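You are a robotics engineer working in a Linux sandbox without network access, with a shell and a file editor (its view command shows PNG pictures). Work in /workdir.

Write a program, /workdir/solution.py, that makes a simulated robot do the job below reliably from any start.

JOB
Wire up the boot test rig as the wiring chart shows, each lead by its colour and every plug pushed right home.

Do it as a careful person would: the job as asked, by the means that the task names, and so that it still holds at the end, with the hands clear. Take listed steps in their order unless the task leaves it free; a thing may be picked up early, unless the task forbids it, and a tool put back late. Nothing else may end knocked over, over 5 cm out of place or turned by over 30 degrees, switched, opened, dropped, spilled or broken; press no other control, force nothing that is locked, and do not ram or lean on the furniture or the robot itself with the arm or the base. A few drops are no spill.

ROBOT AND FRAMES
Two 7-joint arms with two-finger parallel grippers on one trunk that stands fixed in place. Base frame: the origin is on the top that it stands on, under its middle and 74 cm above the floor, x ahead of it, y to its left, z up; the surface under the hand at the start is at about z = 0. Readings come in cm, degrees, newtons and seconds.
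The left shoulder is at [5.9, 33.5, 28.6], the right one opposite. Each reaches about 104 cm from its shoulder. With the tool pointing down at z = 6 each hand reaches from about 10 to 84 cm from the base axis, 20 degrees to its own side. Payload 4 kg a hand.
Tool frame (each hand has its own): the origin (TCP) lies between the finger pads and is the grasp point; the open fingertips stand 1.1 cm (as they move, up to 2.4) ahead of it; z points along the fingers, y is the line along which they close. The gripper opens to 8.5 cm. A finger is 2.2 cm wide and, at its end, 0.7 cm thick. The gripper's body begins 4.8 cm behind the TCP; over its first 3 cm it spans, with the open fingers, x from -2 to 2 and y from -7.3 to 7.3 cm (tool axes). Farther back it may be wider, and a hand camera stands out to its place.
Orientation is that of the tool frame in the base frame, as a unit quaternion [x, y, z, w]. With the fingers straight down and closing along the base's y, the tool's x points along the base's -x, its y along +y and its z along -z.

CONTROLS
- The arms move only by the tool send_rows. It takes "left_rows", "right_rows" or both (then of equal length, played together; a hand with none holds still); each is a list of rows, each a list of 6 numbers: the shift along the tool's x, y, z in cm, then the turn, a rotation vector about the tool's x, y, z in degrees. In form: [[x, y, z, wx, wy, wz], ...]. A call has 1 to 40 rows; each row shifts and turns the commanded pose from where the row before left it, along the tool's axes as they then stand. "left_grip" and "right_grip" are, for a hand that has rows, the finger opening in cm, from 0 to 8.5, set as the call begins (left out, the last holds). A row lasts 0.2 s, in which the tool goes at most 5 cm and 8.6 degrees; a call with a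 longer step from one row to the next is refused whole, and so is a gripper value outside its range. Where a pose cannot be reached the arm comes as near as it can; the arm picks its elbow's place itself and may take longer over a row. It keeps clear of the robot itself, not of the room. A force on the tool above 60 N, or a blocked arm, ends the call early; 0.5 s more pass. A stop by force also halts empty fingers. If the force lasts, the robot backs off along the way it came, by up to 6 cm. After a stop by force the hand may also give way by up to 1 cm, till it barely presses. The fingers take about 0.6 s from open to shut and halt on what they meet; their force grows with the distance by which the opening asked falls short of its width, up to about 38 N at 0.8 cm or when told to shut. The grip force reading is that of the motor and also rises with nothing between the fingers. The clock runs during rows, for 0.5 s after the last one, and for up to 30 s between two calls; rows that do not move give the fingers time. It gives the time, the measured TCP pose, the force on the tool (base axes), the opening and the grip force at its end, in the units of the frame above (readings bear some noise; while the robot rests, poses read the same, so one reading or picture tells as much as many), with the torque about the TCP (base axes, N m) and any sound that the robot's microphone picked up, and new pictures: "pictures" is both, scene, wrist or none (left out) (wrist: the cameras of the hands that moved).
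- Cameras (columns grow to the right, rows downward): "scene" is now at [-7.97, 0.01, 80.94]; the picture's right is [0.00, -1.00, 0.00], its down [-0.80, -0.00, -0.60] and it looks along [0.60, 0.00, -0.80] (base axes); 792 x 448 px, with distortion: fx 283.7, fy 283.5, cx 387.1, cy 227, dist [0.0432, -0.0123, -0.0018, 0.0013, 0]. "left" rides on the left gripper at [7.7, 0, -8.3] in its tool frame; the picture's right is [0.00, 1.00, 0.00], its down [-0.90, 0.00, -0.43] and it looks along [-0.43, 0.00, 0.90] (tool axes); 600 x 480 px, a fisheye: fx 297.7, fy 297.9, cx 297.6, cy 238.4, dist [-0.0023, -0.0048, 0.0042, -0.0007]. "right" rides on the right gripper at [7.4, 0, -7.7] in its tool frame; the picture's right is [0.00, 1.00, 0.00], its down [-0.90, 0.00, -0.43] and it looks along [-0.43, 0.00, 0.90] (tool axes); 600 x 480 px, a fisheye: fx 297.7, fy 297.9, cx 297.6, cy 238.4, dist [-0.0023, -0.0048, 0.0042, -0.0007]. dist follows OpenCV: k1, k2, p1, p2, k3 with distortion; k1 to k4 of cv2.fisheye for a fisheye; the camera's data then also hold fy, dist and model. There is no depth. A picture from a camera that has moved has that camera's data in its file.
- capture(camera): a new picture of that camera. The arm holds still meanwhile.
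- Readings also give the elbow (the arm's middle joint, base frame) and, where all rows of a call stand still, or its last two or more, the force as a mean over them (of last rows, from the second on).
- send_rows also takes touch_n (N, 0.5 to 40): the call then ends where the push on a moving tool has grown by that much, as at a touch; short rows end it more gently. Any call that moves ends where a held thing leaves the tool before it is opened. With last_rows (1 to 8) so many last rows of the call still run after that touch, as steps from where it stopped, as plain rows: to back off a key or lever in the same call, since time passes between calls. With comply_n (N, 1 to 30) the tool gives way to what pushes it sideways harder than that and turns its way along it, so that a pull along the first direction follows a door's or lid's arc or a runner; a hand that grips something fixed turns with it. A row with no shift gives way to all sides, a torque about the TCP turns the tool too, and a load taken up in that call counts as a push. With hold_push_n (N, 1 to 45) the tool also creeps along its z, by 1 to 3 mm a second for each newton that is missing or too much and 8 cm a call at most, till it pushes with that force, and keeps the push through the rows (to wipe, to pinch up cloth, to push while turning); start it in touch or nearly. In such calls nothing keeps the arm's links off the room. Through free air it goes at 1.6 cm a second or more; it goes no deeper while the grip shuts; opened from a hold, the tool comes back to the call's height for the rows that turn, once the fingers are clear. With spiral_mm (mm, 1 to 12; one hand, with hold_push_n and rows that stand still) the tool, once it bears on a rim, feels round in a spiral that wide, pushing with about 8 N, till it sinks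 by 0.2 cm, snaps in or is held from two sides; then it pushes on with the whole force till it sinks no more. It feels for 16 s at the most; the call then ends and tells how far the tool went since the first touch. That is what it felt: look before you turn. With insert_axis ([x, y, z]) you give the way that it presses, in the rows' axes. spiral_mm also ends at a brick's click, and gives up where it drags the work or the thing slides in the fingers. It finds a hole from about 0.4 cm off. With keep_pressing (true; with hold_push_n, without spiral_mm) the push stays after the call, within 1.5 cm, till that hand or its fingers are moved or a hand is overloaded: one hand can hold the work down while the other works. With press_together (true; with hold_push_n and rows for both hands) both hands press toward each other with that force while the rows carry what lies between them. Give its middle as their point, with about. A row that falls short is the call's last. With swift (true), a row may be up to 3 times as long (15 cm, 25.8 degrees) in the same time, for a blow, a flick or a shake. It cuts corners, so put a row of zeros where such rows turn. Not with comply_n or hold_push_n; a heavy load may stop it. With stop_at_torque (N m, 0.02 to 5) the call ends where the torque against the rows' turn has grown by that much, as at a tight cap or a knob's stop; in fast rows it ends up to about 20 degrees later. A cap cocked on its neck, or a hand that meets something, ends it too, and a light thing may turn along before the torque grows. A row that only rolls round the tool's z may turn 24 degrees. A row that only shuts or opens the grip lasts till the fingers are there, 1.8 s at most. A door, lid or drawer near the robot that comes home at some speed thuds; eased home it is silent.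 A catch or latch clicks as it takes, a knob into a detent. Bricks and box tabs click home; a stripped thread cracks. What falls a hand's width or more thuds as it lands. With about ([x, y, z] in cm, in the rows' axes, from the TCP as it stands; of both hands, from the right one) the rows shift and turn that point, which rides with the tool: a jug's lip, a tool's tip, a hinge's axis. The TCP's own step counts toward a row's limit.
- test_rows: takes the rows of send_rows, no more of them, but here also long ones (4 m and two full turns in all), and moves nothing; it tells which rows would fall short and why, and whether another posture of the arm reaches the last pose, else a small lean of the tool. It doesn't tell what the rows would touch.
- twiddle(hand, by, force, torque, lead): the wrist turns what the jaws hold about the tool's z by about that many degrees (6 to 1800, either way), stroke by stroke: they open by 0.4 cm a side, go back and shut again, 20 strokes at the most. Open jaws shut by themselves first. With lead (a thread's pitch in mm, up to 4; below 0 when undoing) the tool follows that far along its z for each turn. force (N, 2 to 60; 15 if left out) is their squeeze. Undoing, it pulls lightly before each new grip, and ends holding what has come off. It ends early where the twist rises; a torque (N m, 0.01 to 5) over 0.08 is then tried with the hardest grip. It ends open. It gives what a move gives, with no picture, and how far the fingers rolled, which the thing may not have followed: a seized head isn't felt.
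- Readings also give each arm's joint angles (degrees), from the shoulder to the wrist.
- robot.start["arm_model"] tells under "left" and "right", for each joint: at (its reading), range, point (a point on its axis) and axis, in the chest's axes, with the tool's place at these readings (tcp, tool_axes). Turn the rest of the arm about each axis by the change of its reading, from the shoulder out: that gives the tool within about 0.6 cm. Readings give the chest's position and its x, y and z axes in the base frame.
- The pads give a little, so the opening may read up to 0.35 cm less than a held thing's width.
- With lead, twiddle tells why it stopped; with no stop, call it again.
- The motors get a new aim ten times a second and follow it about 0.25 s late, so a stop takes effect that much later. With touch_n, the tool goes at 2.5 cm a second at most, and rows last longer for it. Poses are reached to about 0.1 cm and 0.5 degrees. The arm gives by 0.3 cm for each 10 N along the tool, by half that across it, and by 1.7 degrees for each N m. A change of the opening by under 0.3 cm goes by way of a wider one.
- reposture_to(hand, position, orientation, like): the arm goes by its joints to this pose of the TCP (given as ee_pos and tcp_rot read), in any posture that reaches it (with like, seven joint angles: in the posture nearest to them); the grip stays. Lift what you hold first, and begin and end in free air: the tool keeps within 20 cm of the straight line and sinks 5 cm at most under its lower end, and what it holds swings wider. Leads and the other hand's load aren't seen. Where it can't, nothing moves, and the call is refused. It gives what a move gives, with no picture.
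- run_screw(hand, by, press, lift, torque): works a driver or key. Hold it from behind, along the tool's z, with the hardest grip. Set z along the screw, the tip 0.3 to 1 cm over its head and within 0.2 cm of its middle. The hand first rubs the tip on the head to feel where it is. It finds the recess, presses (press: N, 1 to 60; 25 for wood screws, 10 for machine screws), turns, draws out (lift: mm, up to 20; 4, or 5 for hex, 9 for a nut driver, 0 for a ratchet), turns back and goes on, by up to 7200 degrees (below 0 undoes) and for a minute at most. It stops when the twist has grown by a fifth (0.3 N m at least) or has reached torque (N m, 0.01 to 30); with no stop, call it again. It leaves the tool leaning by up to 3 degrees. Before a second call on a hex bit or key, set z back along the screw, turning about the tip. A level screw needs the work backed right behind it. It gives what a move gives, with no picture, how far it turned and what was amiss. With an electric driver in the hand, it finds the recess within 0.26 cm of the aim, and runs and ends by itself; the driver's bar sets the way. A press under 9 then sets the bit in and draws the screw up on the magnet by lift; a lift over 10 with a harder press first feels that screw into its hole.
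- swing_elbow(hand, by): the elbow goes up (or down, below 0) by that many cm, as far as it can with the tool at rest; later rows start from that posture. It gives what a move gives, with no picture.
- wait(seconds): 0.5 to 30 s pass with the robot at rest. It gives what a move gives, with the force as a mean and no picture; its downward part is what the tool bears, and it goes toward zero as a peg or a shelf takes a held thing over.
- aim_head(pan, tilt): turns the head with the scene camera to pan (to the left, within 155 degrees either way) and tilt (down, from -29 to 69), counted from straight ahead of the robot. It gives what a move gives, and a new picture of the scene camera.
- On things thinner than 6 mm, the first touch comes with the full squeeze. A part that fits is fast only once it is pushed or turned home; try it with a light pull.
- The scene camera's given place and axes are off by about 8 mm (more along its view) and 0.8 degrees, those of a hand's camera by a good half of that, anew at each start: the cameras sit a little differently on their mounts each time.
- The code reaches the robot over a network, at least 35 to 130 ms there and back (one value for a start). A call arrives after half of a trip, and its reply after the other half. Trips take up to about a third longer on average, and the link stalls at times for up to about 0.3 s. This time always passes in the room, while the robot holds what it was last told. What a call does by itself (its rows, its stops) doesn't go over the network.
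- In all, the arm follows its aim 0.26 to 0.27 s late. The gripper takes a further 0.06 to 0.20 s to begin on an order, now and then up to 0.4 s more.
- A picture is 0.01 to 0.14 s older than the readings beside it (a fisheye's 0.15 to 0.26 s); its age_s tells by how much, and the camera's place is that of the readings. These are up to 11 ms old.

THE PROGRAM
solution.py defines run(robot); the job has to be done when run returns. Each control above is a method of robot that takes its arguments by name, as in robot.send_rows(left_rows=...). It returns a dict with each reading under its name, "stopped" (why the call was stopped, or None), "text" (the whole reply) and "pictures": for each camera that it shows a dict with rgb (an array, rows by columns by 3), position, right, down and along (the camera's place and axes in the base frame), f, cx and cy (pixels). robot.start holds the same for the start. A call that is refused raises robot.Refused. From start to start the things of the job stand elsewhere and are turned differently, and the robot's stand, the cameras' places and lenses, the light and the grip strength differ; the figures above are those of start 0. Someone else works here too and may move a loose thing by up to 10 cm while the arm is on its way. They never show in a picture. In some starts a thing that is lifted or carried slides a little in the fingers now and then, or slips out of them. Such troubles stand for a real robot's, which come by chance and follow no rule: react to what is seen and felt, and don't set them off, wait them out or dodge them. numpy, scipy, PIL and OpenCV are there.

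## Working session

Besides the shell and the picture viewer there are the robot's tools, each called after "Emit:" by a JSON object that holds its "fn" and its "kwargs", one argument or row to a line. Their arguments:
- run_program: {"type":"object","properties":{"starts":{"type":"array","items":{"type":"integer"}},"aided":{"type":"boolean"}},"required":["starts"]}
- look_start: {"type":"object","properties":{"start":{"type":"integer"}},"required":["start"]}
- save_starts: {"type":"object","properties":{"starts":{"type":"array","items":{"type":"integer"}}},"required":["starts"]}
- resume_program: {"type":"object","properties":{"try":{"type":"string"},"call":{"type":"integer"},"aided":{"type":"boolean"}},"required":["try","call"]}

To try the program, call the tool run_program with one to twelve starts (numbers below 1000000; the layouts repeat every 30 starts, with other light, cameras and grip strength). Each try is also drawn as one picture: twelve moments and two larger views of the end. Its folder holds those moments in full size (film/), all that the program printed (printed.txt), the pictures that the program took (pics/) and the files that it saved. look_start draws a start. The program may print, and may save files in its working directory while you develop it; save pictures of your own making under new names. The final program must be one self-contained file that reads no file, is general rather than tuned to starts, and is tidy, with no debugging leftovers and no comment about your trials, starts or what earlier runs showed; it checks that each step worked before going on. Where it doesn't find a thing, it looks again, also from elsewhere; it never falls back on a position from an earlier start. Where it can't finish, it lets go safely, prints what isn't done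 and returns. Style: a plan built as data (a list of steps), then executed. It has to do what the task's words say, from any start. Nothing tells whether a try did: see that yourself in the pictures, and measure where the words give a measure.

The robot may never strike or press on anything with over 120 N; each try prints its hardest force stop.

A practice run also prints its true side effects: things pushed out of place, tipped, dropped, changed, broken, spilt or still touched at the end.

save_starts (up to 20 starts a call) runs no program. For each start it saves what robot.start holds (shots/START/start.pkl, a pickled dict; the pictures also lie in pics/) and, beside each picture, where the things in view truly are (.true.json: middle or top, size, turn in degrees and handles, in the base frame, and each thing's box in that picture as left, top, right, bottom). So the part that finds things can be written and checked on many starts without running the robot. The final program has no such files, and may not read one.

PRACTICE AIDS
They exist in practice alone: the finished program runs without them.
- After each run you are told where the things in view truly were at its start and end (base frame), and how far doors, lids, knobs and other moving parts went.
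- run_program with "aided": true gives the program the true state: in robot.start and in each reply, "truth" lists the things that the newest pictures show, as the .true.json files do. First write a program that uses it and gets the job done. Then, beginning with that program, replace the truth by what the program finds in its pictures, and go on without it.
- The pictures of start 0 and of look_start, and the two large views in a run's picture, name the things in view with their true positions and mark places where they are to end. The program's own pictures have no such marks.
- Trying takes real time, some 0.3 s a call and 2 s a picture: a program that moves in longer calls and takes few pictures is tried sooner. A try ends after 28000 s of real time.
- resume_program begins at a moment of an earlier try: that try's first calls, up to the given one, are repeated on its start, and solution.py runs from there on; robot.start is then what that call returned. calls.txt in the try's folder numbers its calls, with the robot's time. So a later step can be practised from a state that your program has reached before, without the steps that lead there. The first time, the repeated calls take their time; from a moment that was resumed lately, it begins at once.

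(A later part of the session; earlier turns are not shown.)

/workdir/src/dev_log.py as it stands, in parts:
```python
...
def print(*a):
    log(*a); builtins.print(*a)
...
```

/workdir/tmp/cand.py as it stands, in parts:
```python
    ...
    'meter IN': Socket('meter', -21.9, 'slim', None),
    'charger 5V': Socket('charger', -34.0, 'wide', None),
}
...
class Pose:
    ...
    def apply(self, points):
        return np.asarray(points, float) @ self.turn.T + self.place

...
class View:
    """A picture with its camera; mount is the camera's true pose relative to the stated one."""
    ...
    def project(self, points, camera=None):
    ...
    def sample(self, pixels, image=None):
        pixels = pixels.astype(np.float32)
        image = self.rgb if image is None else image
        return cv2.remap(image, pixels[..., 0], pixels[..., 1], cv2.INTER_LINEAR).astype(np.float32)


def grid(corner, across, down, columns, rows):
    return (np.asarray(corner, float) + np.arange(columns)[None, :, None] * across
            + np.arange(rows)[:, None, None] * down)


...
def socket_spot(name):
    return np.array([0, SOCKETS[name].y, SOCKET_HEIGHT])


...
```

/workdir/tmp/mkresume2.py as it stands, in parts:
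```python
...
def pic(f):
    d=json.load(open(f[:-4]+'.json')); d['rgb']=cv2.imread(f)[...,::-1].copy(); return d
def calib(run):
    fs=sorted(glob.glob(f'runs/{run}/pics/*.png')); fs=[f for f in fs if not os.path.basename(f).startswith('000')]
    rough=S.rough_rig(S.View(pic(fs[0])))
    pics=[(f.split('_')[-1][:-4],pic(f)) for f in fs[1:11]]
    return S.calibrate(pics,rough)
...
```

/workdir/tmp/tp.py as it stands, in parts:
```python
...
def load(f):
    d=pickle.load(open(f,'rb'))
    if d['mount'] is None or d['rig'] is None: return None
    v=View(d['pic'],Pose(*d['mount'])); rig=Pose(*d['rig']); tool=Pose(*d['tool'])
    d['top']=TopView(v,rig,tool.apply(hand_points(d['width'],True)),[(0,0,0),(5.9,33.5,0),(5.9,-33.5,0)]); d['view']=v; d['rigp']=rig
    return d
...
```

View /workdir/runs/051_start352/film.png

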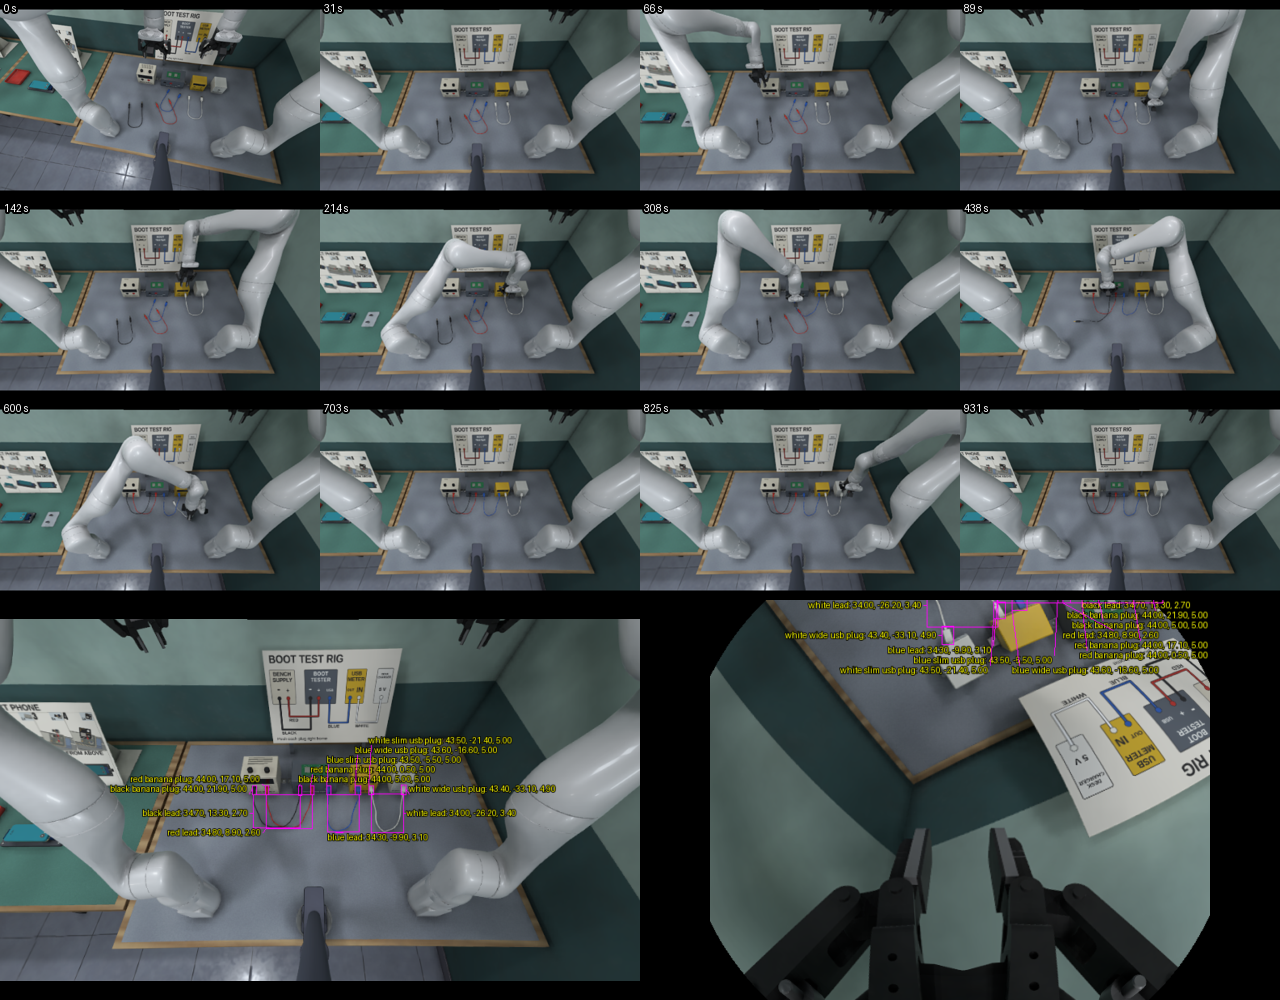

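```bash
cd /workdir && ls runs/051_start352 runs/051_start352/film; ls runs/051_start352/pics | grep png | tr '\n' ' '; echo; sed -n 1,5p runs/051_start352/calls.txt | cut -c1-300; cat tmp/sheet.py; cat tmp/mkresume2.py; cat build.sh; ls src
```

```text
runs/051_start352:
calls.txt
film
film.png
pics
printed.txt
solution.py

runs/051_start352/film:
00_0s.png
01_31s.png
02_66s.png
03_89s.png
04_142s.png
05_214s.png
06_308s.png
07_438s.png
08_600s.png
09_703s.png
10_825s.png
11_931s.png
000_left.png 000_right.png 000_scene.png 006_scene.png 009_left.png 013_left.png 017_left.png 020_left.png 024_left.png 030_right.png 034_right.png 037_right.png 041_right.png 044_right.png 048_right.png 052_right.png 059_left.png 065_right.png 069_right.png 080_right.png 093_right.png 096_right.png 103_right.png 112_right.png 129_right.png 146_right.png 163_right.png 177_left.png 181_left.png 188_left.png 199_left.png 202_left.png 209_left.png 218_left.png 221_left.png 227_left.png 237_left.png 240_left.png 247_left.png 257_left.png 262_right.png 270_right.png 282_left.png 285_left.png 292_left.png 301_left.png 304_left.png 309_right.png 312_right.png 315_right.png 318_right.png 322_right.png 325_right.png 328_right.png 350_right.png 372_left.png 375_left.png 395_right.png 398_right.png 405_right.png 416_left.png 419_left.png 425_right.png 428_right.png 431_right.png 434_right.png 437_right.png 440_right.png 443_right.png 448_right.png 451_right.png 454_right.png 459_right.png 463_right.png 468_right.png 471_right.png 474_right.png 479_right.png 482_right.png 489_left.png 492_left.png 498_right.png 501_right.png 504_right.png 507_right.png 512_right.png 515_right.png 518_right.png 523_right.png 526_right.png 531_right.png 534_right.png 537_right.png 543_right.png 546_right.png 549_right.png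 556_left.png 559_left.png 564_right.png 567_right.png 570_right.png 575_right.png 579_right.png 582_right.png 587_right.png 590_right.png 593_right.png 598_right.png 601_right.png 606_right.png 609_right.png 612_right.png 619_left.png 623_left.png 628_right.png 
1 1.6 s send_rows
2 3.9 s reposture_to
3 5.5 s send_rows
4 7.5 s reposture_to
5 8.8 s aim_head
import sys,glob,cv2,numpy as np
run,out,cols=sys.argv[1],sys.argv[2],int(sys.argv[3])
ims=[]
for n in sys.argv[4:]:
    f=glob.glob(f'runs/{run}/pics/{n}_*.png')[0]
    im=cv2.imread(f)[0:320,60:540]; im=cv2.resize(im,None,fx=0.8,fy=0.8,interpolation=cv2.INTER_AREA)[::-1,::-1].copy()
    cv2.putText(im,f.split('/')[-1][:-4],(3,14),0,0.5,(0,255,255),1); ims.append(im)
while len(ims)%cols: ims.append(np.zeros_like(ims[0]))
cv2.imwrite(out,np.vstack([np.hstack(ims[i:i+cols]) for i in range(0,len(ims),cols)]))
# usage: mkresume2.py run "seated,names" "todo,names" -> tmp/res.py ; rig and mounts from the run's own survey pictures
import sys,pickle,glob,json,cv2,numpy as np,importlib.util,os
run=sys.argv[1]
spec=importlib.util.spec_from_file_location('sol','tmp/cand.py'); S=importlib.util.module_from_spec(spec); spec.loader.exec_module(S)
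def pic(f):
    d=json.load(open(f[:-4]+'.json')); d['rgb']=cv2.imread(f)[...,::-1].copy(); return d
def calib(run):
    fs=sorted(glob.glob(f'runs/{run}/pics/*.png')); fs=[f for f in fs if not os.path.basename(f).startswith('000')]
    rough=S.rough_rig(S.View(pic(fs[0])))
    pics=[(f.split('_')[-1][:-4],pic(f)) for f in fs[1:11]]
    return S.calibrate(pics,rough)
if __name__=='__main__':
    rig,m,ag=calib(run); print(rig.place,rig.yaw,ag)
    L=lambda p:f'Pose({p.place.tolist()}, {p.turn.tolist()})'
    seated=set(filter(None,sys.argv[2].split(','))); todo=sys.argv[3].split(',')
    open('tmp/res.py','w').write(f'''
def run(robot):
    if 'arm_model' not in robot.start: robot.start['arm_model'] = {pickle.load(open('shots/0/start.pkl','rb'))['arm_model']!r}
    job = Job(robot)
    job.rig = {L(rig)}
    job.hands[0].mount, job.hands[1].mount = {L(m['left'])}, {L(m['right'])}
    job.seated = {seated!r}
    job.working = min(job.hands, key=lambda h: h.pose.place[2])
    carry_out(job, [Step(f'Plug {{LEAD_OF[name]}} into {{name}}', job.connect, (name,), {sys.argv[4] if len(sys.argv)>4 else 2}) for name in {todo!r}] + [Step('Look', job.inspect, (), 1)])
    print('left', set(SOCKETS) - job.seated)
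''')
#!/bin/bash
cd /workdir
cat src/a_model.py src/b_rig.py src/c_plugs.py src/d_hand.py src/e_job.py > solution.py
if [ "$1" = dev ]; then cat src/dev_log.py >> solution.py; fi
if [ -n "$2" ]; then cat $2 >> solution.py; fi
python -c "import ast;ast.parse(open('solution.py').read())" && wc -l solution.py
a_model.py
b_rig.py
c_plugs.py
d_hand.py
dev_log.py
dev_truth.py
e_job.py
```

```bash
cd /workdir && python tmp/sheet.py 051_start352 tmp/s1.png 4 065 069 080 093 096 103 112 129 146 163 177 181 188 199 202 209 && sed -n 55,260p runs/051_start352/calls.txt | awk '{printf "%s:%s:%s ", $1,$2,$4}' | sed 's/send_rows/s/g' | fold -w 200
```

```text
55:78.1:s 56:78.9:s 57:80.7:s 58:82.2:s 59:83.2:s 60:84.7:s 61:86.1:s 62:87.4:s 63:88.8:s 64:89.8:s 65:90.7:s 66:99.6:s 67:100.5:s 68:101.3:s 69:107.2:s 70:109.0:s 71:110.0:s 72:111.7:s 73:111.8:test_
rows 74:114.2:s 75:115.8:s 76:116.1:test_rows 77:118.5:s 78:119.3:s 79:121.1:s 80:122.5:s 81:123.6:s 82:125.0:s 83:126.1:s 84:126.9:s 85:134.4:s 86:137.6:s 87:138.9:s 88:140.1:s 89:140.2:test_rows 90:
142.2:s 91:143.1:s 92:145.3:s 93:147.1:reposture_to 94:147.2:test_rows 95:155.5:s 96:157.3:s 97:158.4:s 98:162.8:s 99:164.0:s 100:165.3:s 101:167.7:s 102:170.1:reposture_to 103:170.2:test_rows 104:172
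.8:s 105:173.6:s 106:176.0:s 107:177.3:reposture_to 108:177.5:test_rows 109:185.7:s 110:187.5:s 111:188.7:s 112:190.0:s 113:191.6:s 114:193.0:s 115:193.8:s 116:196.1:s 117:198.4:reposture_to 118:198.6
:test_rows 119:201.4:s 120:202.3:s 121:204.5:s 122:205.9:reposture_to 123:206.1:test_rows 124:214.3:s 125:216.0:s 126:217.0:s 127:218.2:s 128:219.9:s 129:220.7:s 130:221.6:s 131:224.6:s 132:226.9:repo
sture_to 133:227.0:test_rows 134:229.6:s 135:230.5:s 136:232.7:s 137:234.3:reposture_to 138:234.4:test_rows 139:243.4:s 140:245.3:s 141:246.5:s 142:247.8:s 143:249.4:s 144:250.8:s 145:251.6:s 146:251.
7:test_rows 147:254.2:s 148:255.0:s 149:255.5:test_rows 150:257.7:s 151:258.5:s 152:261.1:s 153:262.0:s 154:263.4:s 155:264.5:s 156:266.4:s 157:267.4:s 158:268.2:s 159:276.9:s 160:277.9:s 161:289.1:s 
162:290.7:s 163:291.9:s 164:293.6:s 165:293.7:test_rows 166:296.1:s 167:297.8:s 168:298.1:test_rows 169:300.1:s 170:300.9:s 171:302.8:s 172:304.2:s 173:305.3:s 174:306.9:s 175:308.1:s 176:309.0:s 177:
316.2:s 178:321.4:s 179:323.1:s 180:324.6:s 181:326.4:s 182:326.5:test_rows 183:328.3:s 184:329.2:s 185:329.6:test_rows 186:331.9:s 187:332.8:s 188:334.6:s 189:336.2:s 190:337.3:s 191:338.8:s 192:339.
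8:s 193:340.6:s 194:351.7:s 195:352.6:s 196:358.1:s 197:359.6:s 198:360.8:s 199:362.5:s 200:362.6:test_rows 201:364.3:s 202:365.1:s 203:365.4:test_rows 204:368.6:s 205:369.4:s 206:371.2:s 207:372.6:s 
208:373.7:s 209:375.3:s 210:376.3:s 211:377.1:s 212:386.1:s 213:386.9:s 214:392.7:s 215:394.4:s 216:395.4:s 217:397.0:s 218:397.1:test_rows 219:398.6:s 220:399.4:s 221:401.6:s 222:403.8:reposture_to 2
23:403.9:test_rows 224:408.6:s 225:409.4:s 226:411.4:s 227:412.2:s 228:413.9:s 229:414.9:s 230:416.8:s 231:417.8:s 232:418.6:s 233:431.2:s 234:432.1:s 235:437.8:s 236:439.6:s 237:440.7:s 238:442.3:s 2
39:444.5:s 240:446.7:reposture_to 241:446.8:test_rows 242:449.5:s 243:450.4:s 244:450.9:test_rows 245:454.7:s 246:455.5:s 247:457.4:s 248:459.0:s 249:460.0:s 250:461.5:s 251:462.5:s 252:463.4:s 253:47
4.1:s 254:480.8:s 255:482.4:s 256:483.4:s 257:485.0:s 258:485.1:test_rows 259:486.4:s 260:487.3:s 
```

View /workdir/tmp/s1.png

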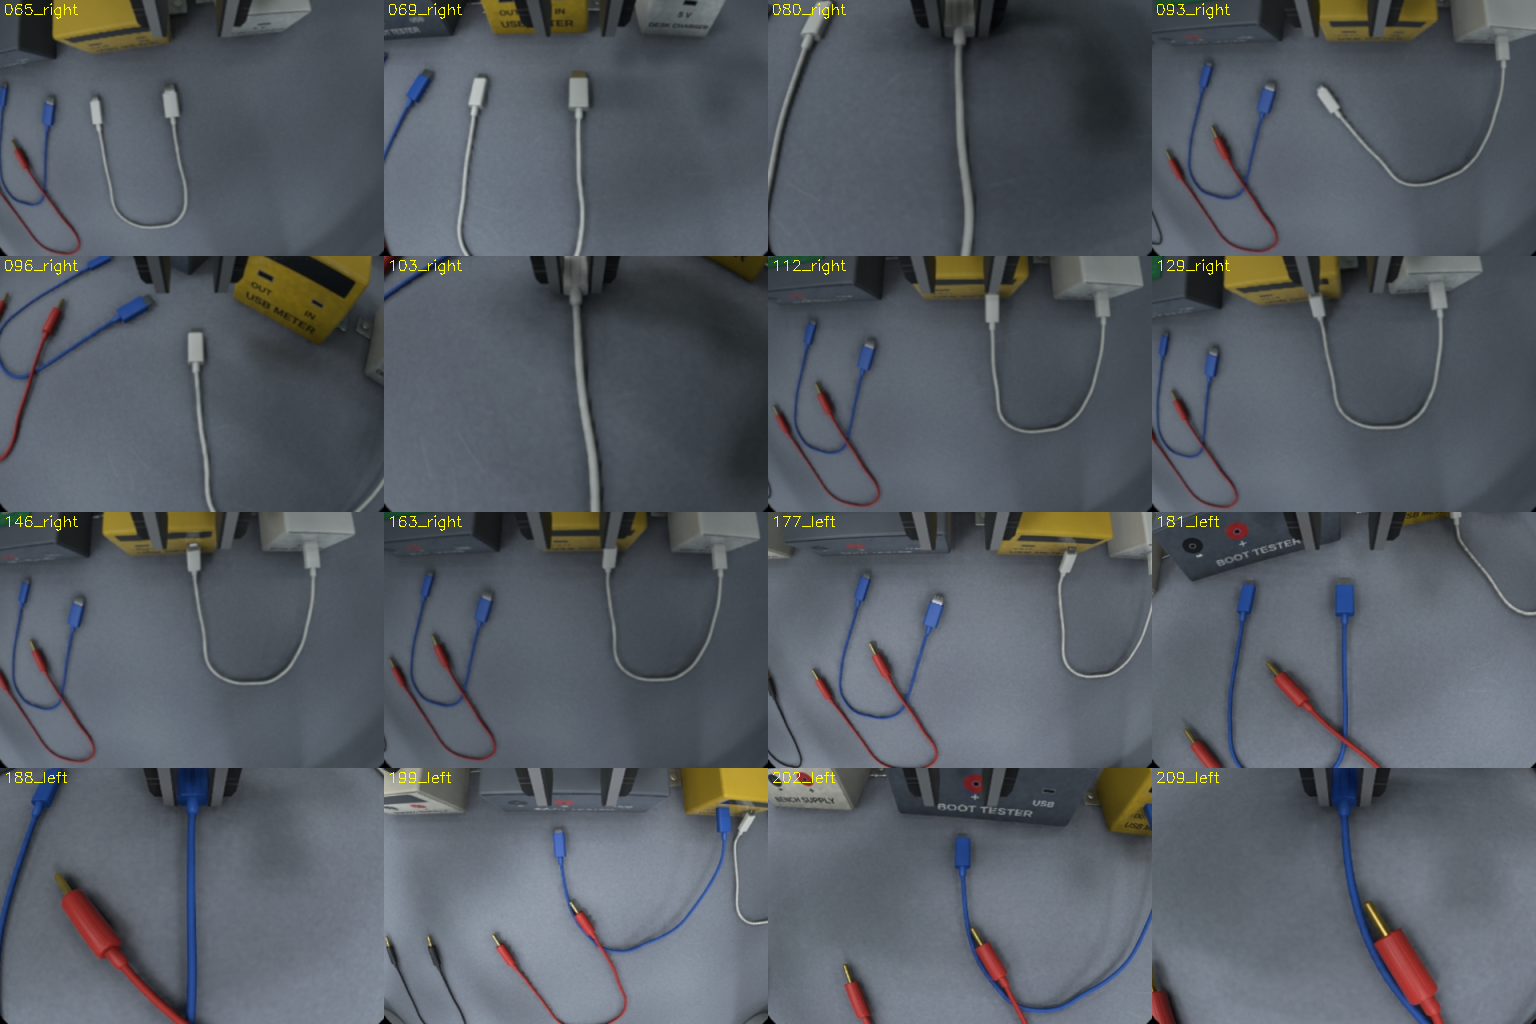

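```bash
cd /workdir && python - <<'E'
import cv2,glob,numpy as np
ims=[]
for n in ['080','103','112','129','146','163']:
    f=glob.glob(f'runs/051_start352/pics/{n}_*.png')[0]
    im=cv2.imread(f)[::-1,::-1]
    im=im[100:300,180:420]
    im=cv2.resize(im,None,fx=2.2,fy=2.2,interpolation=cv2.INTER_CUBIC); cv2.putText(im,n,(3,14),0,0.5,(0,255,255),1); ims.append(im)
cv2.imwrite('tmp/s2.png',np.vstack([np.hstack(ims[:3]),np.hstack(ims[3:])]))
E
python tmp/sheet.py 051_start352 tmp/s1.png 4 304 309 312 315 318 322 325 328 350 372 375 395 398 405 416 425
```

```text
(no output)
```

View /workdir/tmp/s2.png

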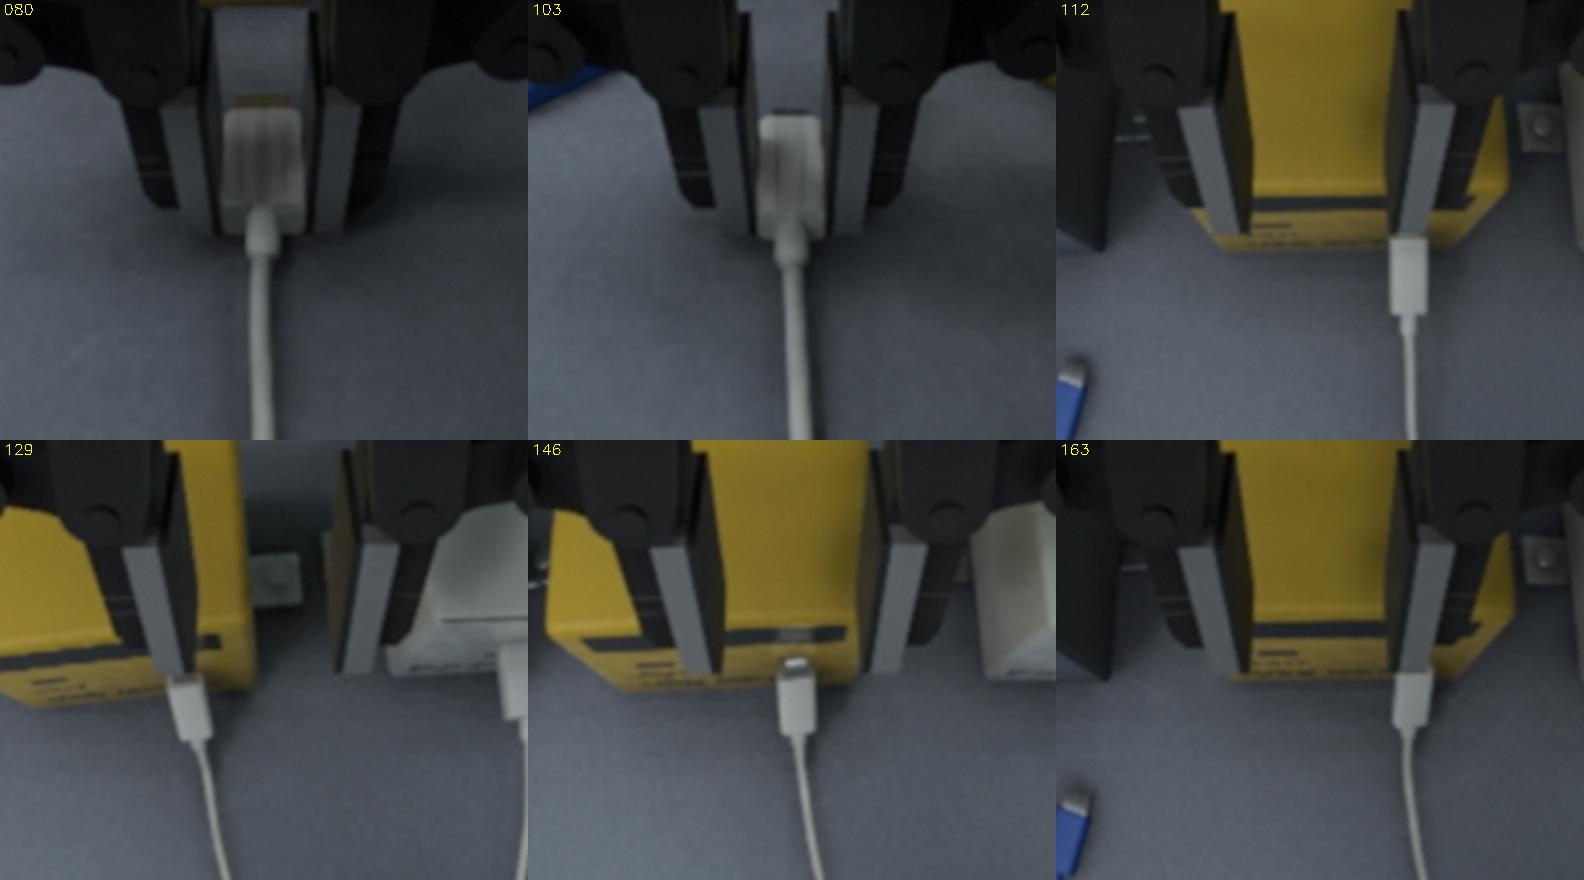

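View /workdir/tmp/s1.png

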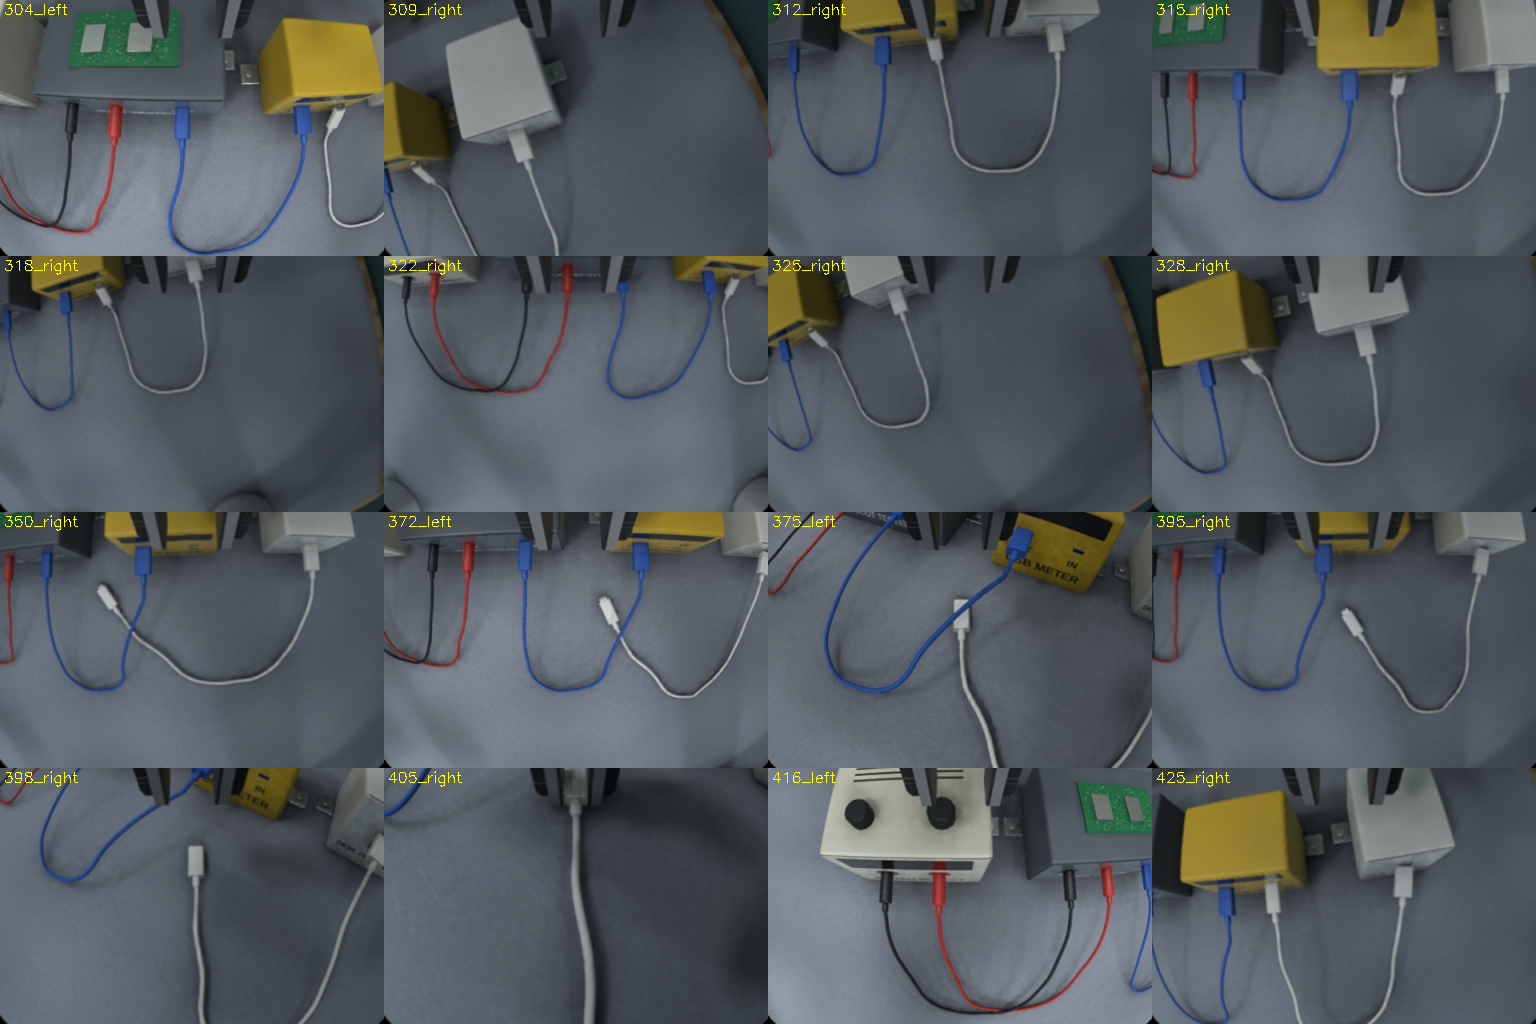

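```bash
cd /workdir && python - <<'E'
import cv2,glob,numpy as np,sys
sys.path.insert(0,'tmp')
import shutil; shutil.copy('solution.py','tmp/cand.py')
sys.argv=['x','051_start352']
import mkresume2 as M
S=M.S
rig,m,ag=M.calib('051_start352')
seat=rig@S.Pose(S.socket_spot('charger 5V'))
ims=[]
for n in ['093','163','328','350','395','425','428','431','434','437','440','443']:
    f=glob.glob(f'runs/051_start352/pics/{n}_*.png')[0]
    side=f.split('_')[-1][:-4]
    v=S.View(M.pic(f),m[side])
    pts=S.grid(seat.apply((2,3.5,0.4)),-S.LEFT*0.02,-S.AHEAD*0.02,350,400)
    im=v.sample(v.project(pts)).astype(np.uint8)[...,::-1].copy()
    cv2.line(im,(0,100),(350,100),(0,0,255),1); cv2.line(im,(175,0),(175,400),(0,0,255),1)
    cv2.putText(im,n,(3,14),0,0.5,(0,255,255),1); ims.append(im)
cv2.imwrite('tmp/s2.png',np.vstack([np.hstack(ims[i:i+4]) for i in range(0,12,4)]))
E
```

```text
(no output)
```

View /workdir/tmp/s2.png

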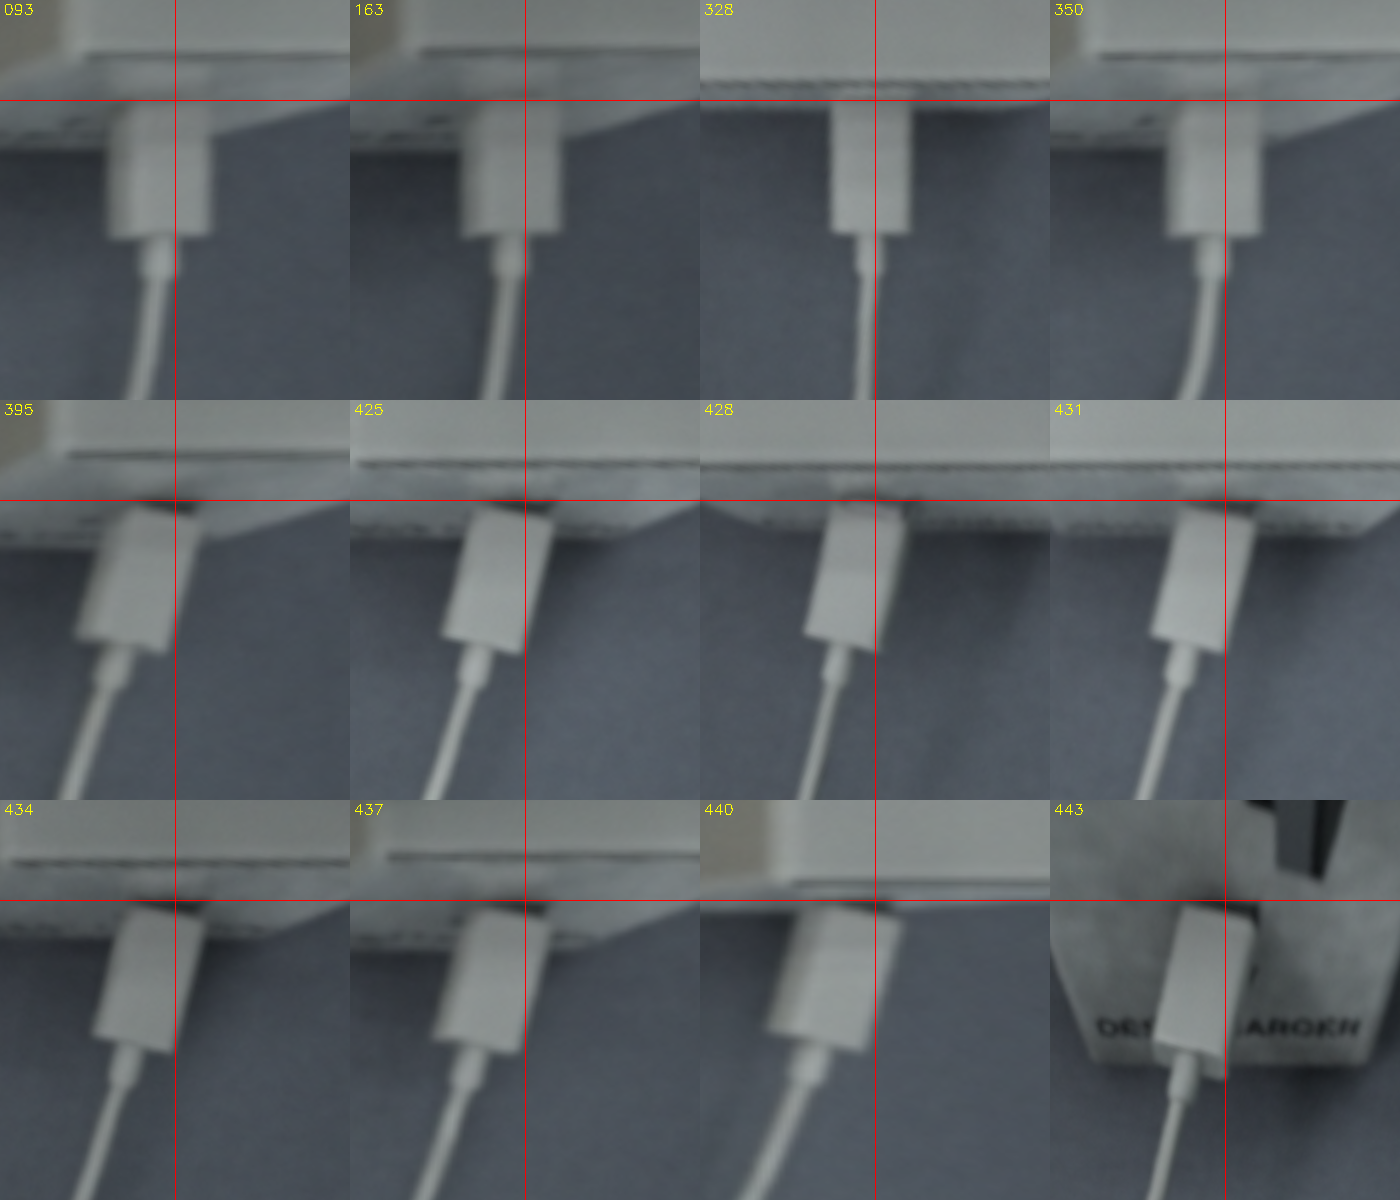

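```bash
cd /workdir && cat src/dev_log.py && python tmp/mkresume2.py 051_start352 "charger 5V" "meter IN" 3 && ./build.sh dev tmp/res.py && cat tmp/ed.py
```

```text
# ---- development logging (not part of the final program)
import pickle, time as _time, traceback
np.set_printoptions(suppress=True, precision=2, linewidth=200)
import builtins
_LOG = open('log.txt', 'w', buffering=1)
def log(*a): builtins.print(*a, file=_LOG)
def print(*a):
    log(*a); builtins.print(*a)
FRONT = {'banana': 1.0, 'wide': 1.33, 'slim': 1.43}
COUNT = [0, 0]
LAST = {}
_send = Hand.send
def _true(truth, colour=None):
    out = []
    for t in truth or []:
        w = t['name'].split()
        if w[-1] == 'plug' and colour in (None, w[0]):
            turn = turned(t['yaw'] + 90)
            out.append((w[0], w[1], Pose(np.array(t['centre']) + turn[:, 0] * FRONT[w[1]], turn), t))
    return out
def send(self, rows, grip=None, **options):
    reply = _send(self, rows, grip, **options)
    COUNT[1] += 1
    if options.get('pictures'):
        COUNT[0] += 1
        p = reply['pictures'][self.side]
        p['truth'] = LAST['truth'] = reply.get('truth'); p['n'] = COUNT[0]
        pickle.dump(dict(pic=p, side=self.side, tool=(self.pose.place, self.pose.turn), width=self.read('grip_width'), time=reply['time'],
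                         mount=self.mount and (self.mount.place, self.mount.turn), rig=JOB.rig and (JOB.rig.place, JOB.rig.turn), seated=set(JOB.seated)), open(f'snap_{COUNT[0]:03d}.pkl', 'wb'))
    P = self.pose
    note = ''
    if JOB.rig and self.side == 'right' and self.read('elbow')[1] < JOB.rig.place[1] + BENCH_RIGHT + 9: note += f' ELBOW {self.read("elbow")}'
    if reply['stopped']: note += ' STOP ' + reply['stopped'][:70]
    if reply.get('heard'): note += f' HEARD {reply["heard"]}'
    if 'hold_push_n' in options: note += ' TEXT ' + reply['text'][:260].replace('\n', ' | ')
    if options.get('pictures'): note += f' SNAP {COUNT[0]}'
    log(f'      . {reply["time"]:6.1f} {self.side[0]} n{len(rows)} {P.place} yaw {(P.yaw % 360) - 180:.0f} w {self.read("grip_width")} F {np.array(self.read("force"))} q {np.round(self.read("joint angles")).astype(int)}{note}')
    return reply
Hand.send = send
def _wrap(cls, name, show=None):
    inner = getattr(cls, name)
    def outer(self, *args, **kw):
        log(f'   > {name}', *[a for a in args if isinstance(a, (str, float, bool))], *[f'{k}={v}' for k, v in kw.items() if isinstance(v, (str, float, bool))], getattr(self, 'side', ''))
        t0 = _time.process_time()
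        out = inner(self, *args, **kw)
        if show: show(self, args, out)
        if _time.process_time() - t0 > 5: log(f'   < {name} cpu {_time.process_time() - t0:.1f}')
        return out
    setattr(cls, name, outer)
def _err(colour, plug):
    T = sorted(_true(LAST.get('truth'), colour), key=lambda t: t[2].distance(plug.pose))
    if not T: return ''
    e = T[0][2].inverse() @ plug.pose
    return f'true {T[0][1]} err {e.place} {e.yaw:.1f} tilt {T[0][3].get("tilt")}'
def _plugs(self, args, out):
    for name, plug in out.items():
        log(f'     plug {name} {plug.kind} {plug.pose.place} {plug.pose.yaw:.0f} score {plug.score:.2f}', _err(LEAD_OF[name], plug))
def _in(self, args, out):
    log('     in socket', args[0], out and (round(out.score, 2), round(out.pose.distance(args[2]), 2), _err(args[0], out)))
_wrap(Job, 'loose_plugs', _plugs)
_wrap(TopView, 'plug_in', _in)
_wrap(Job, 'survey', lambda self, args, out: log('     rig', self.rig.place, self.rig.yaw))
_wrap(Job, 'socket_order', lambda self, args, out: log('     order', out))
_wrap(Job, 'take', lambda self, args, out: log('     took', out, 'aim', args[1].place))
for _name in ('connect', 'push_home', 'lay_aside', 'push_again', 'shift', 'inspect', 'steady', 'overview', 'scan'): _wrap(Job, _name)
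_wrap(Hand, 'park')
_init = Job.__init__
def init(self, robot):
    global JOB
    JOB = self
    _init(self, robot)
Job.__init__ = init
_cs = covered_share
def covered_share(view, colour, kind, pose):
    out = _cs(view, colour, kind, pose)
    log(f'     COVERED {colour} {kind} {out:.3f} snap {COUNT[0]}')
    pickle.dump((colour, kind, pose.place, pose.turn), open(f'held_{COUNT[0]:03d}.pkl', 'wb'))
    return out
_push = Job.push_home
def push_home(self, hand, held, name, was_in):
    plain = hand.send
    def send(rows, grip=None, **o):
        r = plain(rows, grip, **o)
        if 'spiral_mm' in o: log(f'     GAP {name} | {-(self.seat(name).inverse() @ hand.pose @ held).place[0]:.3f} | {r.get("heard")} | {[v for k, v in r.items() if "since the first" in k]}')
        return r
    hand.send = send
    try: _push(self, hand, held, name, was_in)
    finally: del hand.send
Job.push_home = push_home
[4.49423823e+01 5.75252080e-01 1.16056040e-02] -0.06078642510262608 {'left': 26, 'right': 23}
1328 solution.py
def edit(p,pairs):
    s=open(p).read()
    for a,b in pairs:
        if isinstance(a,tuple):
            i=s.index(a[0]); j=s.index(a[1],i); s=s[:i]+b+s[j:]
        else:
            assert s.count(a)==1,(s.count(a),a); s=s.replace(a,b)
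    open(p,'w').write(s)
```

Emit:
{"fn": "resume_program", "kwargs": {
  "try": "051_start352",
  "call": 72
}}

```text
start 352: the program ran to its end; ended at 147 s after 21 calls; force stops 0; side effects: none; picture: runs/052_start352/film.png
truly, at the start (base frame, cm): black lead middle [15.3, 20.5, 0.2]; black banana plug middle [24.2, 27.2, 0.6], turned -77.0 degrees; black banana plug middle [26.2, 18.4, 0.6], turned -77.0 degrees; red lead middle [21.4, -1.4, 0.3]; red banana plug middle [28.1, 7.9, 0.6], turned -58.0 degrees; red banana plug middle [32.4, -0.7, 0.6], turned -62.0 degrees; blue lead middle [30.2, 0.3, 0.2]; blue slim usb plug middle [40.8, 1.5, 0.4], turned -108.0 degrees; blue wide usb plug middle [38.2, -7.1, 0.5], turned -108.0 degrees; white lead middle [28.2, -18.7, 0.2]; white slim usb plug middle [37.9, -14.2, 0.4], turned -90.0 degrees; white wide usb plug middle [38.1, -23.2, 0.5], turned -90.0 degrees
truly, at the end (base frame, cm): black lead middle [15.3, 20.5, 0.2]; black banana plug middle [24.2, 27.2, 0.6], turned -77.0 degrees; black banana plug middle [26.2, 18.4, 0.6], turned -77.0 degrees; red lead middle [21.4, -1.4, 0.3]; red banana plug middle [28.1, 7.9, 0.6], turned -58.0 degrees; red banana plug middle [32.4, -0.7, 0.6], turned -62.0 degrees; blue lead middle [30.2, 0.3, 0.2]; blue slim usb plug middle [40.8, 1.5, 0.4], turned -108.0 degrees; blue wide usb plug middle [38.2, -7.1, 0.5], turned -108.0 degrees; white lead middle [34.4, -27.4, 2.7]; white slim usb plug middle [43.5, -21.4, 5.0], turned -90.0 degrees; white wide usb plug middle [43.7, -33.5, 5.0], turned -90.0 degrees
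left {'tester +', 'supply +', 'tester USB', 'tester -', 'supply -', 'meter OUT'}
```

```bash
cd /workdir && cp tmp/final_v4.py solution.py && cat runs/052_start352/log.txt | cut -c1-420
```

```text
   > connect meter IN 
   > overview -21.324617808470684 
      .  113.3 r n4 [ 43.82 -21.42  16.74] yaw -1 w 2.58 F [-0.2  0.2 -0.4] q [ -6  39 -32  89  12  76 151]
      .  114.2 r n1 [ 43.82 -21.42  16.71] yaw -1 w 2.58 F [ 0.9  0.2 -0.6] q [ -6  39 -32  89  12  76 151] SNAP 1
   > loose_plugs white 
     plug meter IN slim [ 39.44 -13.29   0.4 ] 35 score 0.92 
      .  117.0 r n9 [ 37.88 -14.35  11.66] yaw 35 w 2.29 F [0.3 0.4 0.1] q [  0  25 -38 124  30  31 156]
      .  117.8 r n1 [ 37.9  -14.37  11.66] yaw 35 w 2.29 F [-1.1 -1.  -0.3] q [  0  25 -38 124  30  31 156] SNAP 2
   > take 1.3 
      .  119.5 r n5 [ 37.6  -14.68   3.84] yaw 36 w 2.29 F [ 0.3 -0.4 -0.3] q [ 14  34 -21 129  44  15 143]
      .  121.0 r n4 [ 37.66 -14.66   2.9 ] yaw 36 w 2.29 F [-0.4 -0.9  0.1] q [ 17  35 -16 129  46  12 140]
      .  122.0 r n1 [ 37.63 -14.64   2.91] yaw 36 w 1.6 F [-0.3 -0.9  0.3] q [ 17  35 -16 129  46  12 140]
      .  123.7 r n6 [ 37.53 -14.63   2.55] yaw 36 w 1.6 F [0.2 0.  1. ] q [ 18  35 -15 130  47  12 140] STOP stopped in row 5 (right hand): the force on the tool changed by as muc
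      .  124.7 r n1 [ 37.55 -14.59   2.55] yaw 36 w 1.34 F [-0.2 -0.2 -0.4] q [ 17  36 -17 129  46  13 140]
     took True aim [ 37.63 -14.67   2.49]
      .  125.6 r n1 [ 37.55 -14.58   2.55] yaw 36 w 1.34 F [0.4 0.2 0.4] q [ 17  36 -17 129  46  13 140] SNAP 3
     COVERED white slim 0.000 snap 3
      .  133.2 r n12 [ 41.67 -21.42   7.16] yaw 0 w 1.34 F [0.1 0.1 0.5] q [  6  29 -19 126  34  22 127]
      .  134.0 r n1 [ 41.66 -21.32   7.07] yaw 0 w 1.34 F [ 0.3  0.6 -0.2] q [  6  29 -19 126  34  22 127]
   > push_home meter IN False 
      .  139.6 r n2 [ 43.61 -21.39   7.16] yaw 0 w 1.28 F [ 0.1 -0.7 -0.7] q [ -3  35 -28 114  27  37 138] STOP stopped in row 2 (right hand): it sank and bears again, or is held fro HEARD snap TEXT time: 139.6 | left_ee_pos: [50.02, 34.98, 53.0] | left_tcp_rot: [-0.256, 0.958, 0.034, 0.125] | left_force: [-0.4, -0.6, -0.1] | left_mean force: [-0.14, 0.0, -0.08] | left_torque: [-0.01, -0.01, 0.04] | left_grip_width: 
     GAP meter IN | -0.560 | snap | [[1.21, -0.03, 0.04]]
      .  141.2 r n13 [ 43.6  -21.39   7.16] yaw 0 w 1.28 F [ 0.2  1.1 -0.2] q [ -2  35 -28 114  27  36 137] STOP stopped in row 5 (right hand): the force on the tool changed by as muc
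      .  142.9 r n1 [ 43.6  -21.39   7.15] yaw 0 w 2.32 F [ 0.8  1.1 -0.3] q [ -2  35 -28 114  27  36 137]
      .  144.5 r n5 [ 43.19 -21.4   15.28] yaw 0 w 2.32 F [ 0.5  0.  -0.8] q [ -8  26 -35 110  20  49 143]
   > inspect 
   > overview -28.324617808470688 
      .  145.9 r n3 [ 47.78 -28.22  17.09] yaw -8 w 2.61 F [-0.7 -0.8  0.3] q [-17  31 -33  97  16  62 150]
      .  146.7 r n1 [ 47.76 -28.19  17.05] yaw -8 w 2.61 F [-0.5  0.4  0.2] q [-16  31 -33  98  16  62 150] SNAP 4
   > plug_in white slim 
     in socket white (np.float32(0.93), 0.05, '')
   > plug_in white wide 
     in socket white (np.float32(0.94), 0.05, '')
left {'tester +', 'supply +', 'tester USB', 'tester -', 'supply -', 'meter OUT'}
```

```bash
cd /workdir && for f in runs/*/log.txt; do g=$(grep -a ' GAP ' $f | awk -F'|' '{printf "%s", $2}'); [ -n "$g" ] && echo "$f $g"; done | tail -60; grep -a -l 'slipped' runs/*/printed.txt
```

```text
runs/042_start280/log.txt  -0.128 
runs/043_start280/log.txt  -0.204 
runs/044_start195/log.txt  0.271  -0.102  -0.106 
runs/045_start195/log.txt  -0.221  -0.278  -0.121 
runs/046_start105/log.txt  -0.105  -0.052  0.333  -0.111  -0.055  -0.138  -0.095  -0.068  0.128 
runs/046_start124/log.txt  -0.012  -0.068  -0.001  0.141  -0.037  -0.106  -0.076  -0.148 
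runs/046_start132/log.txt  -0.093  -0.148  -0.160  -0.255  -0.018  0.058  -0.022  0.043 
runs/046_start135/log.txt  -0.365  -0.227  -0.222  -0.129  -0.213  -0.030  -0.783  -0.184  -0.402  -0.315 
runs/046_start138/log.txt  -0.025  -0.073  -0.018  -0.114  -0.021  -0.044  -0.106  -0.232 
runs/046_start142/log.txt  -0.089  -0.120  0.018  -0.064  -0.052  -0.005  -0.092  0.308  -0.094 
runs/046_start191/log.txt  -0.102  -0.115  -0.139  -0.126  -0.086  0.046  0.058  -0.000 
runs/046_start194/log.txt  -0.353  -0.090  -0.051  -0.126  -0.023  -0.115  -0.285  -0.081 
runs/046_start195/log.txt  -0.096  -0.103  -0.124  -0.076  -0.065  -0.041  0.088  0.001 
runs/046_start196/log.txt  -0.076  -0.015  -0.043  -0.068  -0.104  -0.053  -0.090  -0.012 
runs/046_start198/log.txt  -0.138  -0.185  -0.161  -0.071  -0.026  0.018  -0.037  -0.064 
runs/046_start280/log.txt  -0.113  0.018  0.002  -0.012  -0.010  -0.073  -0.055  -0.109 
runs/048_start138/log.txt  -0.033 
runs/052_start352/log.txt  -0.560 
runs/019_start67/printed.txt
runs/022_start67/printed.txt
runs/023_start70/printed.txt
runs/023_start86/printed.txt
runs/025_start100/printed.txt
runs/030_start135/printed.txt
runs/046_start135/printed.txt
runs/051_start352/printed.txt
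```

```bash
cd /workdir && python - <<'E'
import cv2,glob,numpy as np,sys
sys.path.insert(0,'tmp')
sys.argv=['x','051_start352']
import mkresume2 as M
S=M.S
rig,m,ag=M.calib('051_start352')
ims=[]
for nm,ns in (('charger 5V',['350','372','375','398']),('meter IN',['112','129','146','163','177','199','304','309'])):
  seat=rig@S.Pose(S.socket_spot(nm))
  for n in ns:
    f=glob.glob(f'runs/051_start352/pics/{n}_*.png')[0]
    side=f.split('_')[-1][:-4]
    v=S.View(M.pic(f),m[side])
    pts=S.grid(seat.apply((2,3.5,0.4)),-S.LEFT*0.02,-S.AHEAD*0.02,350,400)
    im=v.sample(v.project(pts)).astype(np.uint8)[...,::-1].copy()
    cv2.line(im,(0,100),(350,100),(0,0,255),1); cv2.line(im,(175,0),(175,400),(0,0,255),1)
    cv2.putText(im,n+' '+str(np.round(v.camera.place-seat.place,0)),(3,14),0,0.5,(0,255,255),1); ims.append(im)
cv2.imwrite('tmp/s2.png',np.vstack([np.hstack(ims[i:i+4]) for i in range(0,12,4)]))
E
sed -n 255,345p runs/051_start352/calls.txt | awk '{printf "%s:%s:%s ", $1,$2,$4}' | sed 's/send_rows/s/g' | fold -w 200; for n in 328 350 372 375 395; do python -c "
import json,glob
d=json.load(open(glob.glob('runs/051_start352/pics/${n}_*.json')[0])); print($n, {k:d[k] for k in d if k in('position','time','age_s')})"; done
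```

```text
255:482.4:s 256:483.4:s 257:485.0:s 258:485.1:test_rows 259:486.4:s 260:487.3:s 261:487.8:test_rows 262:490.4:s 263:492.0:s 264:494.7:s 265:497.1:reposture_to 266:497.2:test_rows 267:500.0:s 268:500.8
:s 269:501.4:test_rows 270:503.1:s 271:503.9:s 272:504.2:test_rows 273:505.4:s 274:506.3:s 275:506.6:test_rows 276:509.0:s 277:510.6:s 278:510.9:test_rows 279:513.9:s 280:515.5:s 281:515.9:test_rows 2
82:519.3:s 283:520.9:s 284:521.2:test_rows 285:522.6:s 286:523.5:s 287:535.0:s 288:536.6:reposture_to 289:536.7:test_rows 290:541.1:s 291:543.1:s 292:544.8:s 293:546.0:s 294:547.9:s 295:548.9:s 296:55
4.2:s 297:555.0:s 298:556.8:s 299:557.8:s 300:559.5:s 301:560.5:s 302:561.4:s 303:563.6:s 304:566.3:reposture_to 305:566.4:test_rows 306:569.4:s 307:570.2:s 308:582.0:s 309:583.6:reposture_to 310:583.
7:test_rows 311:588.7:s 312:590.7:s 313:592.3:s 314:593.8:s 315:594.8:s 316:596.6:s 317:597.6:s 318:600.3:s 319:601.2:s 320:602.9:s 321:604.5:s 322:606.1:s 323:607.4:s 324:608.2:s 325:608.3:test_rows 
326:611.6:s 327:612.4:s 328:612.8:test_rows 329:615.2:s 330:616.0:s 331:626.4:test_rows 332:627.8:s 333:630.0:s 334:631.5:s 335:632.5:s 336:634.5:s 337:635.8:s 338:639.1:s 339:639.9:s 340:641.9:s 341:
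643.5:s 342:645.1:s 343:646.3:s 344:647.2:s 345:650.0:s 328 {'position': [43.68, -31.5, 27.49], 'age_s': 0.239}
350 {'position': [39.67, -21.15, 27.48], 'age_s': 0.229}
372 {'position': [39.58, -10.44, 27.48], 'age_s': 0.225}
375 {'position': [28.81, -18.38, 17.51], 'age_s': 0.218}
395 {'position': [39.51, -18.64, 27.47], 'age_s': 0.233}
```

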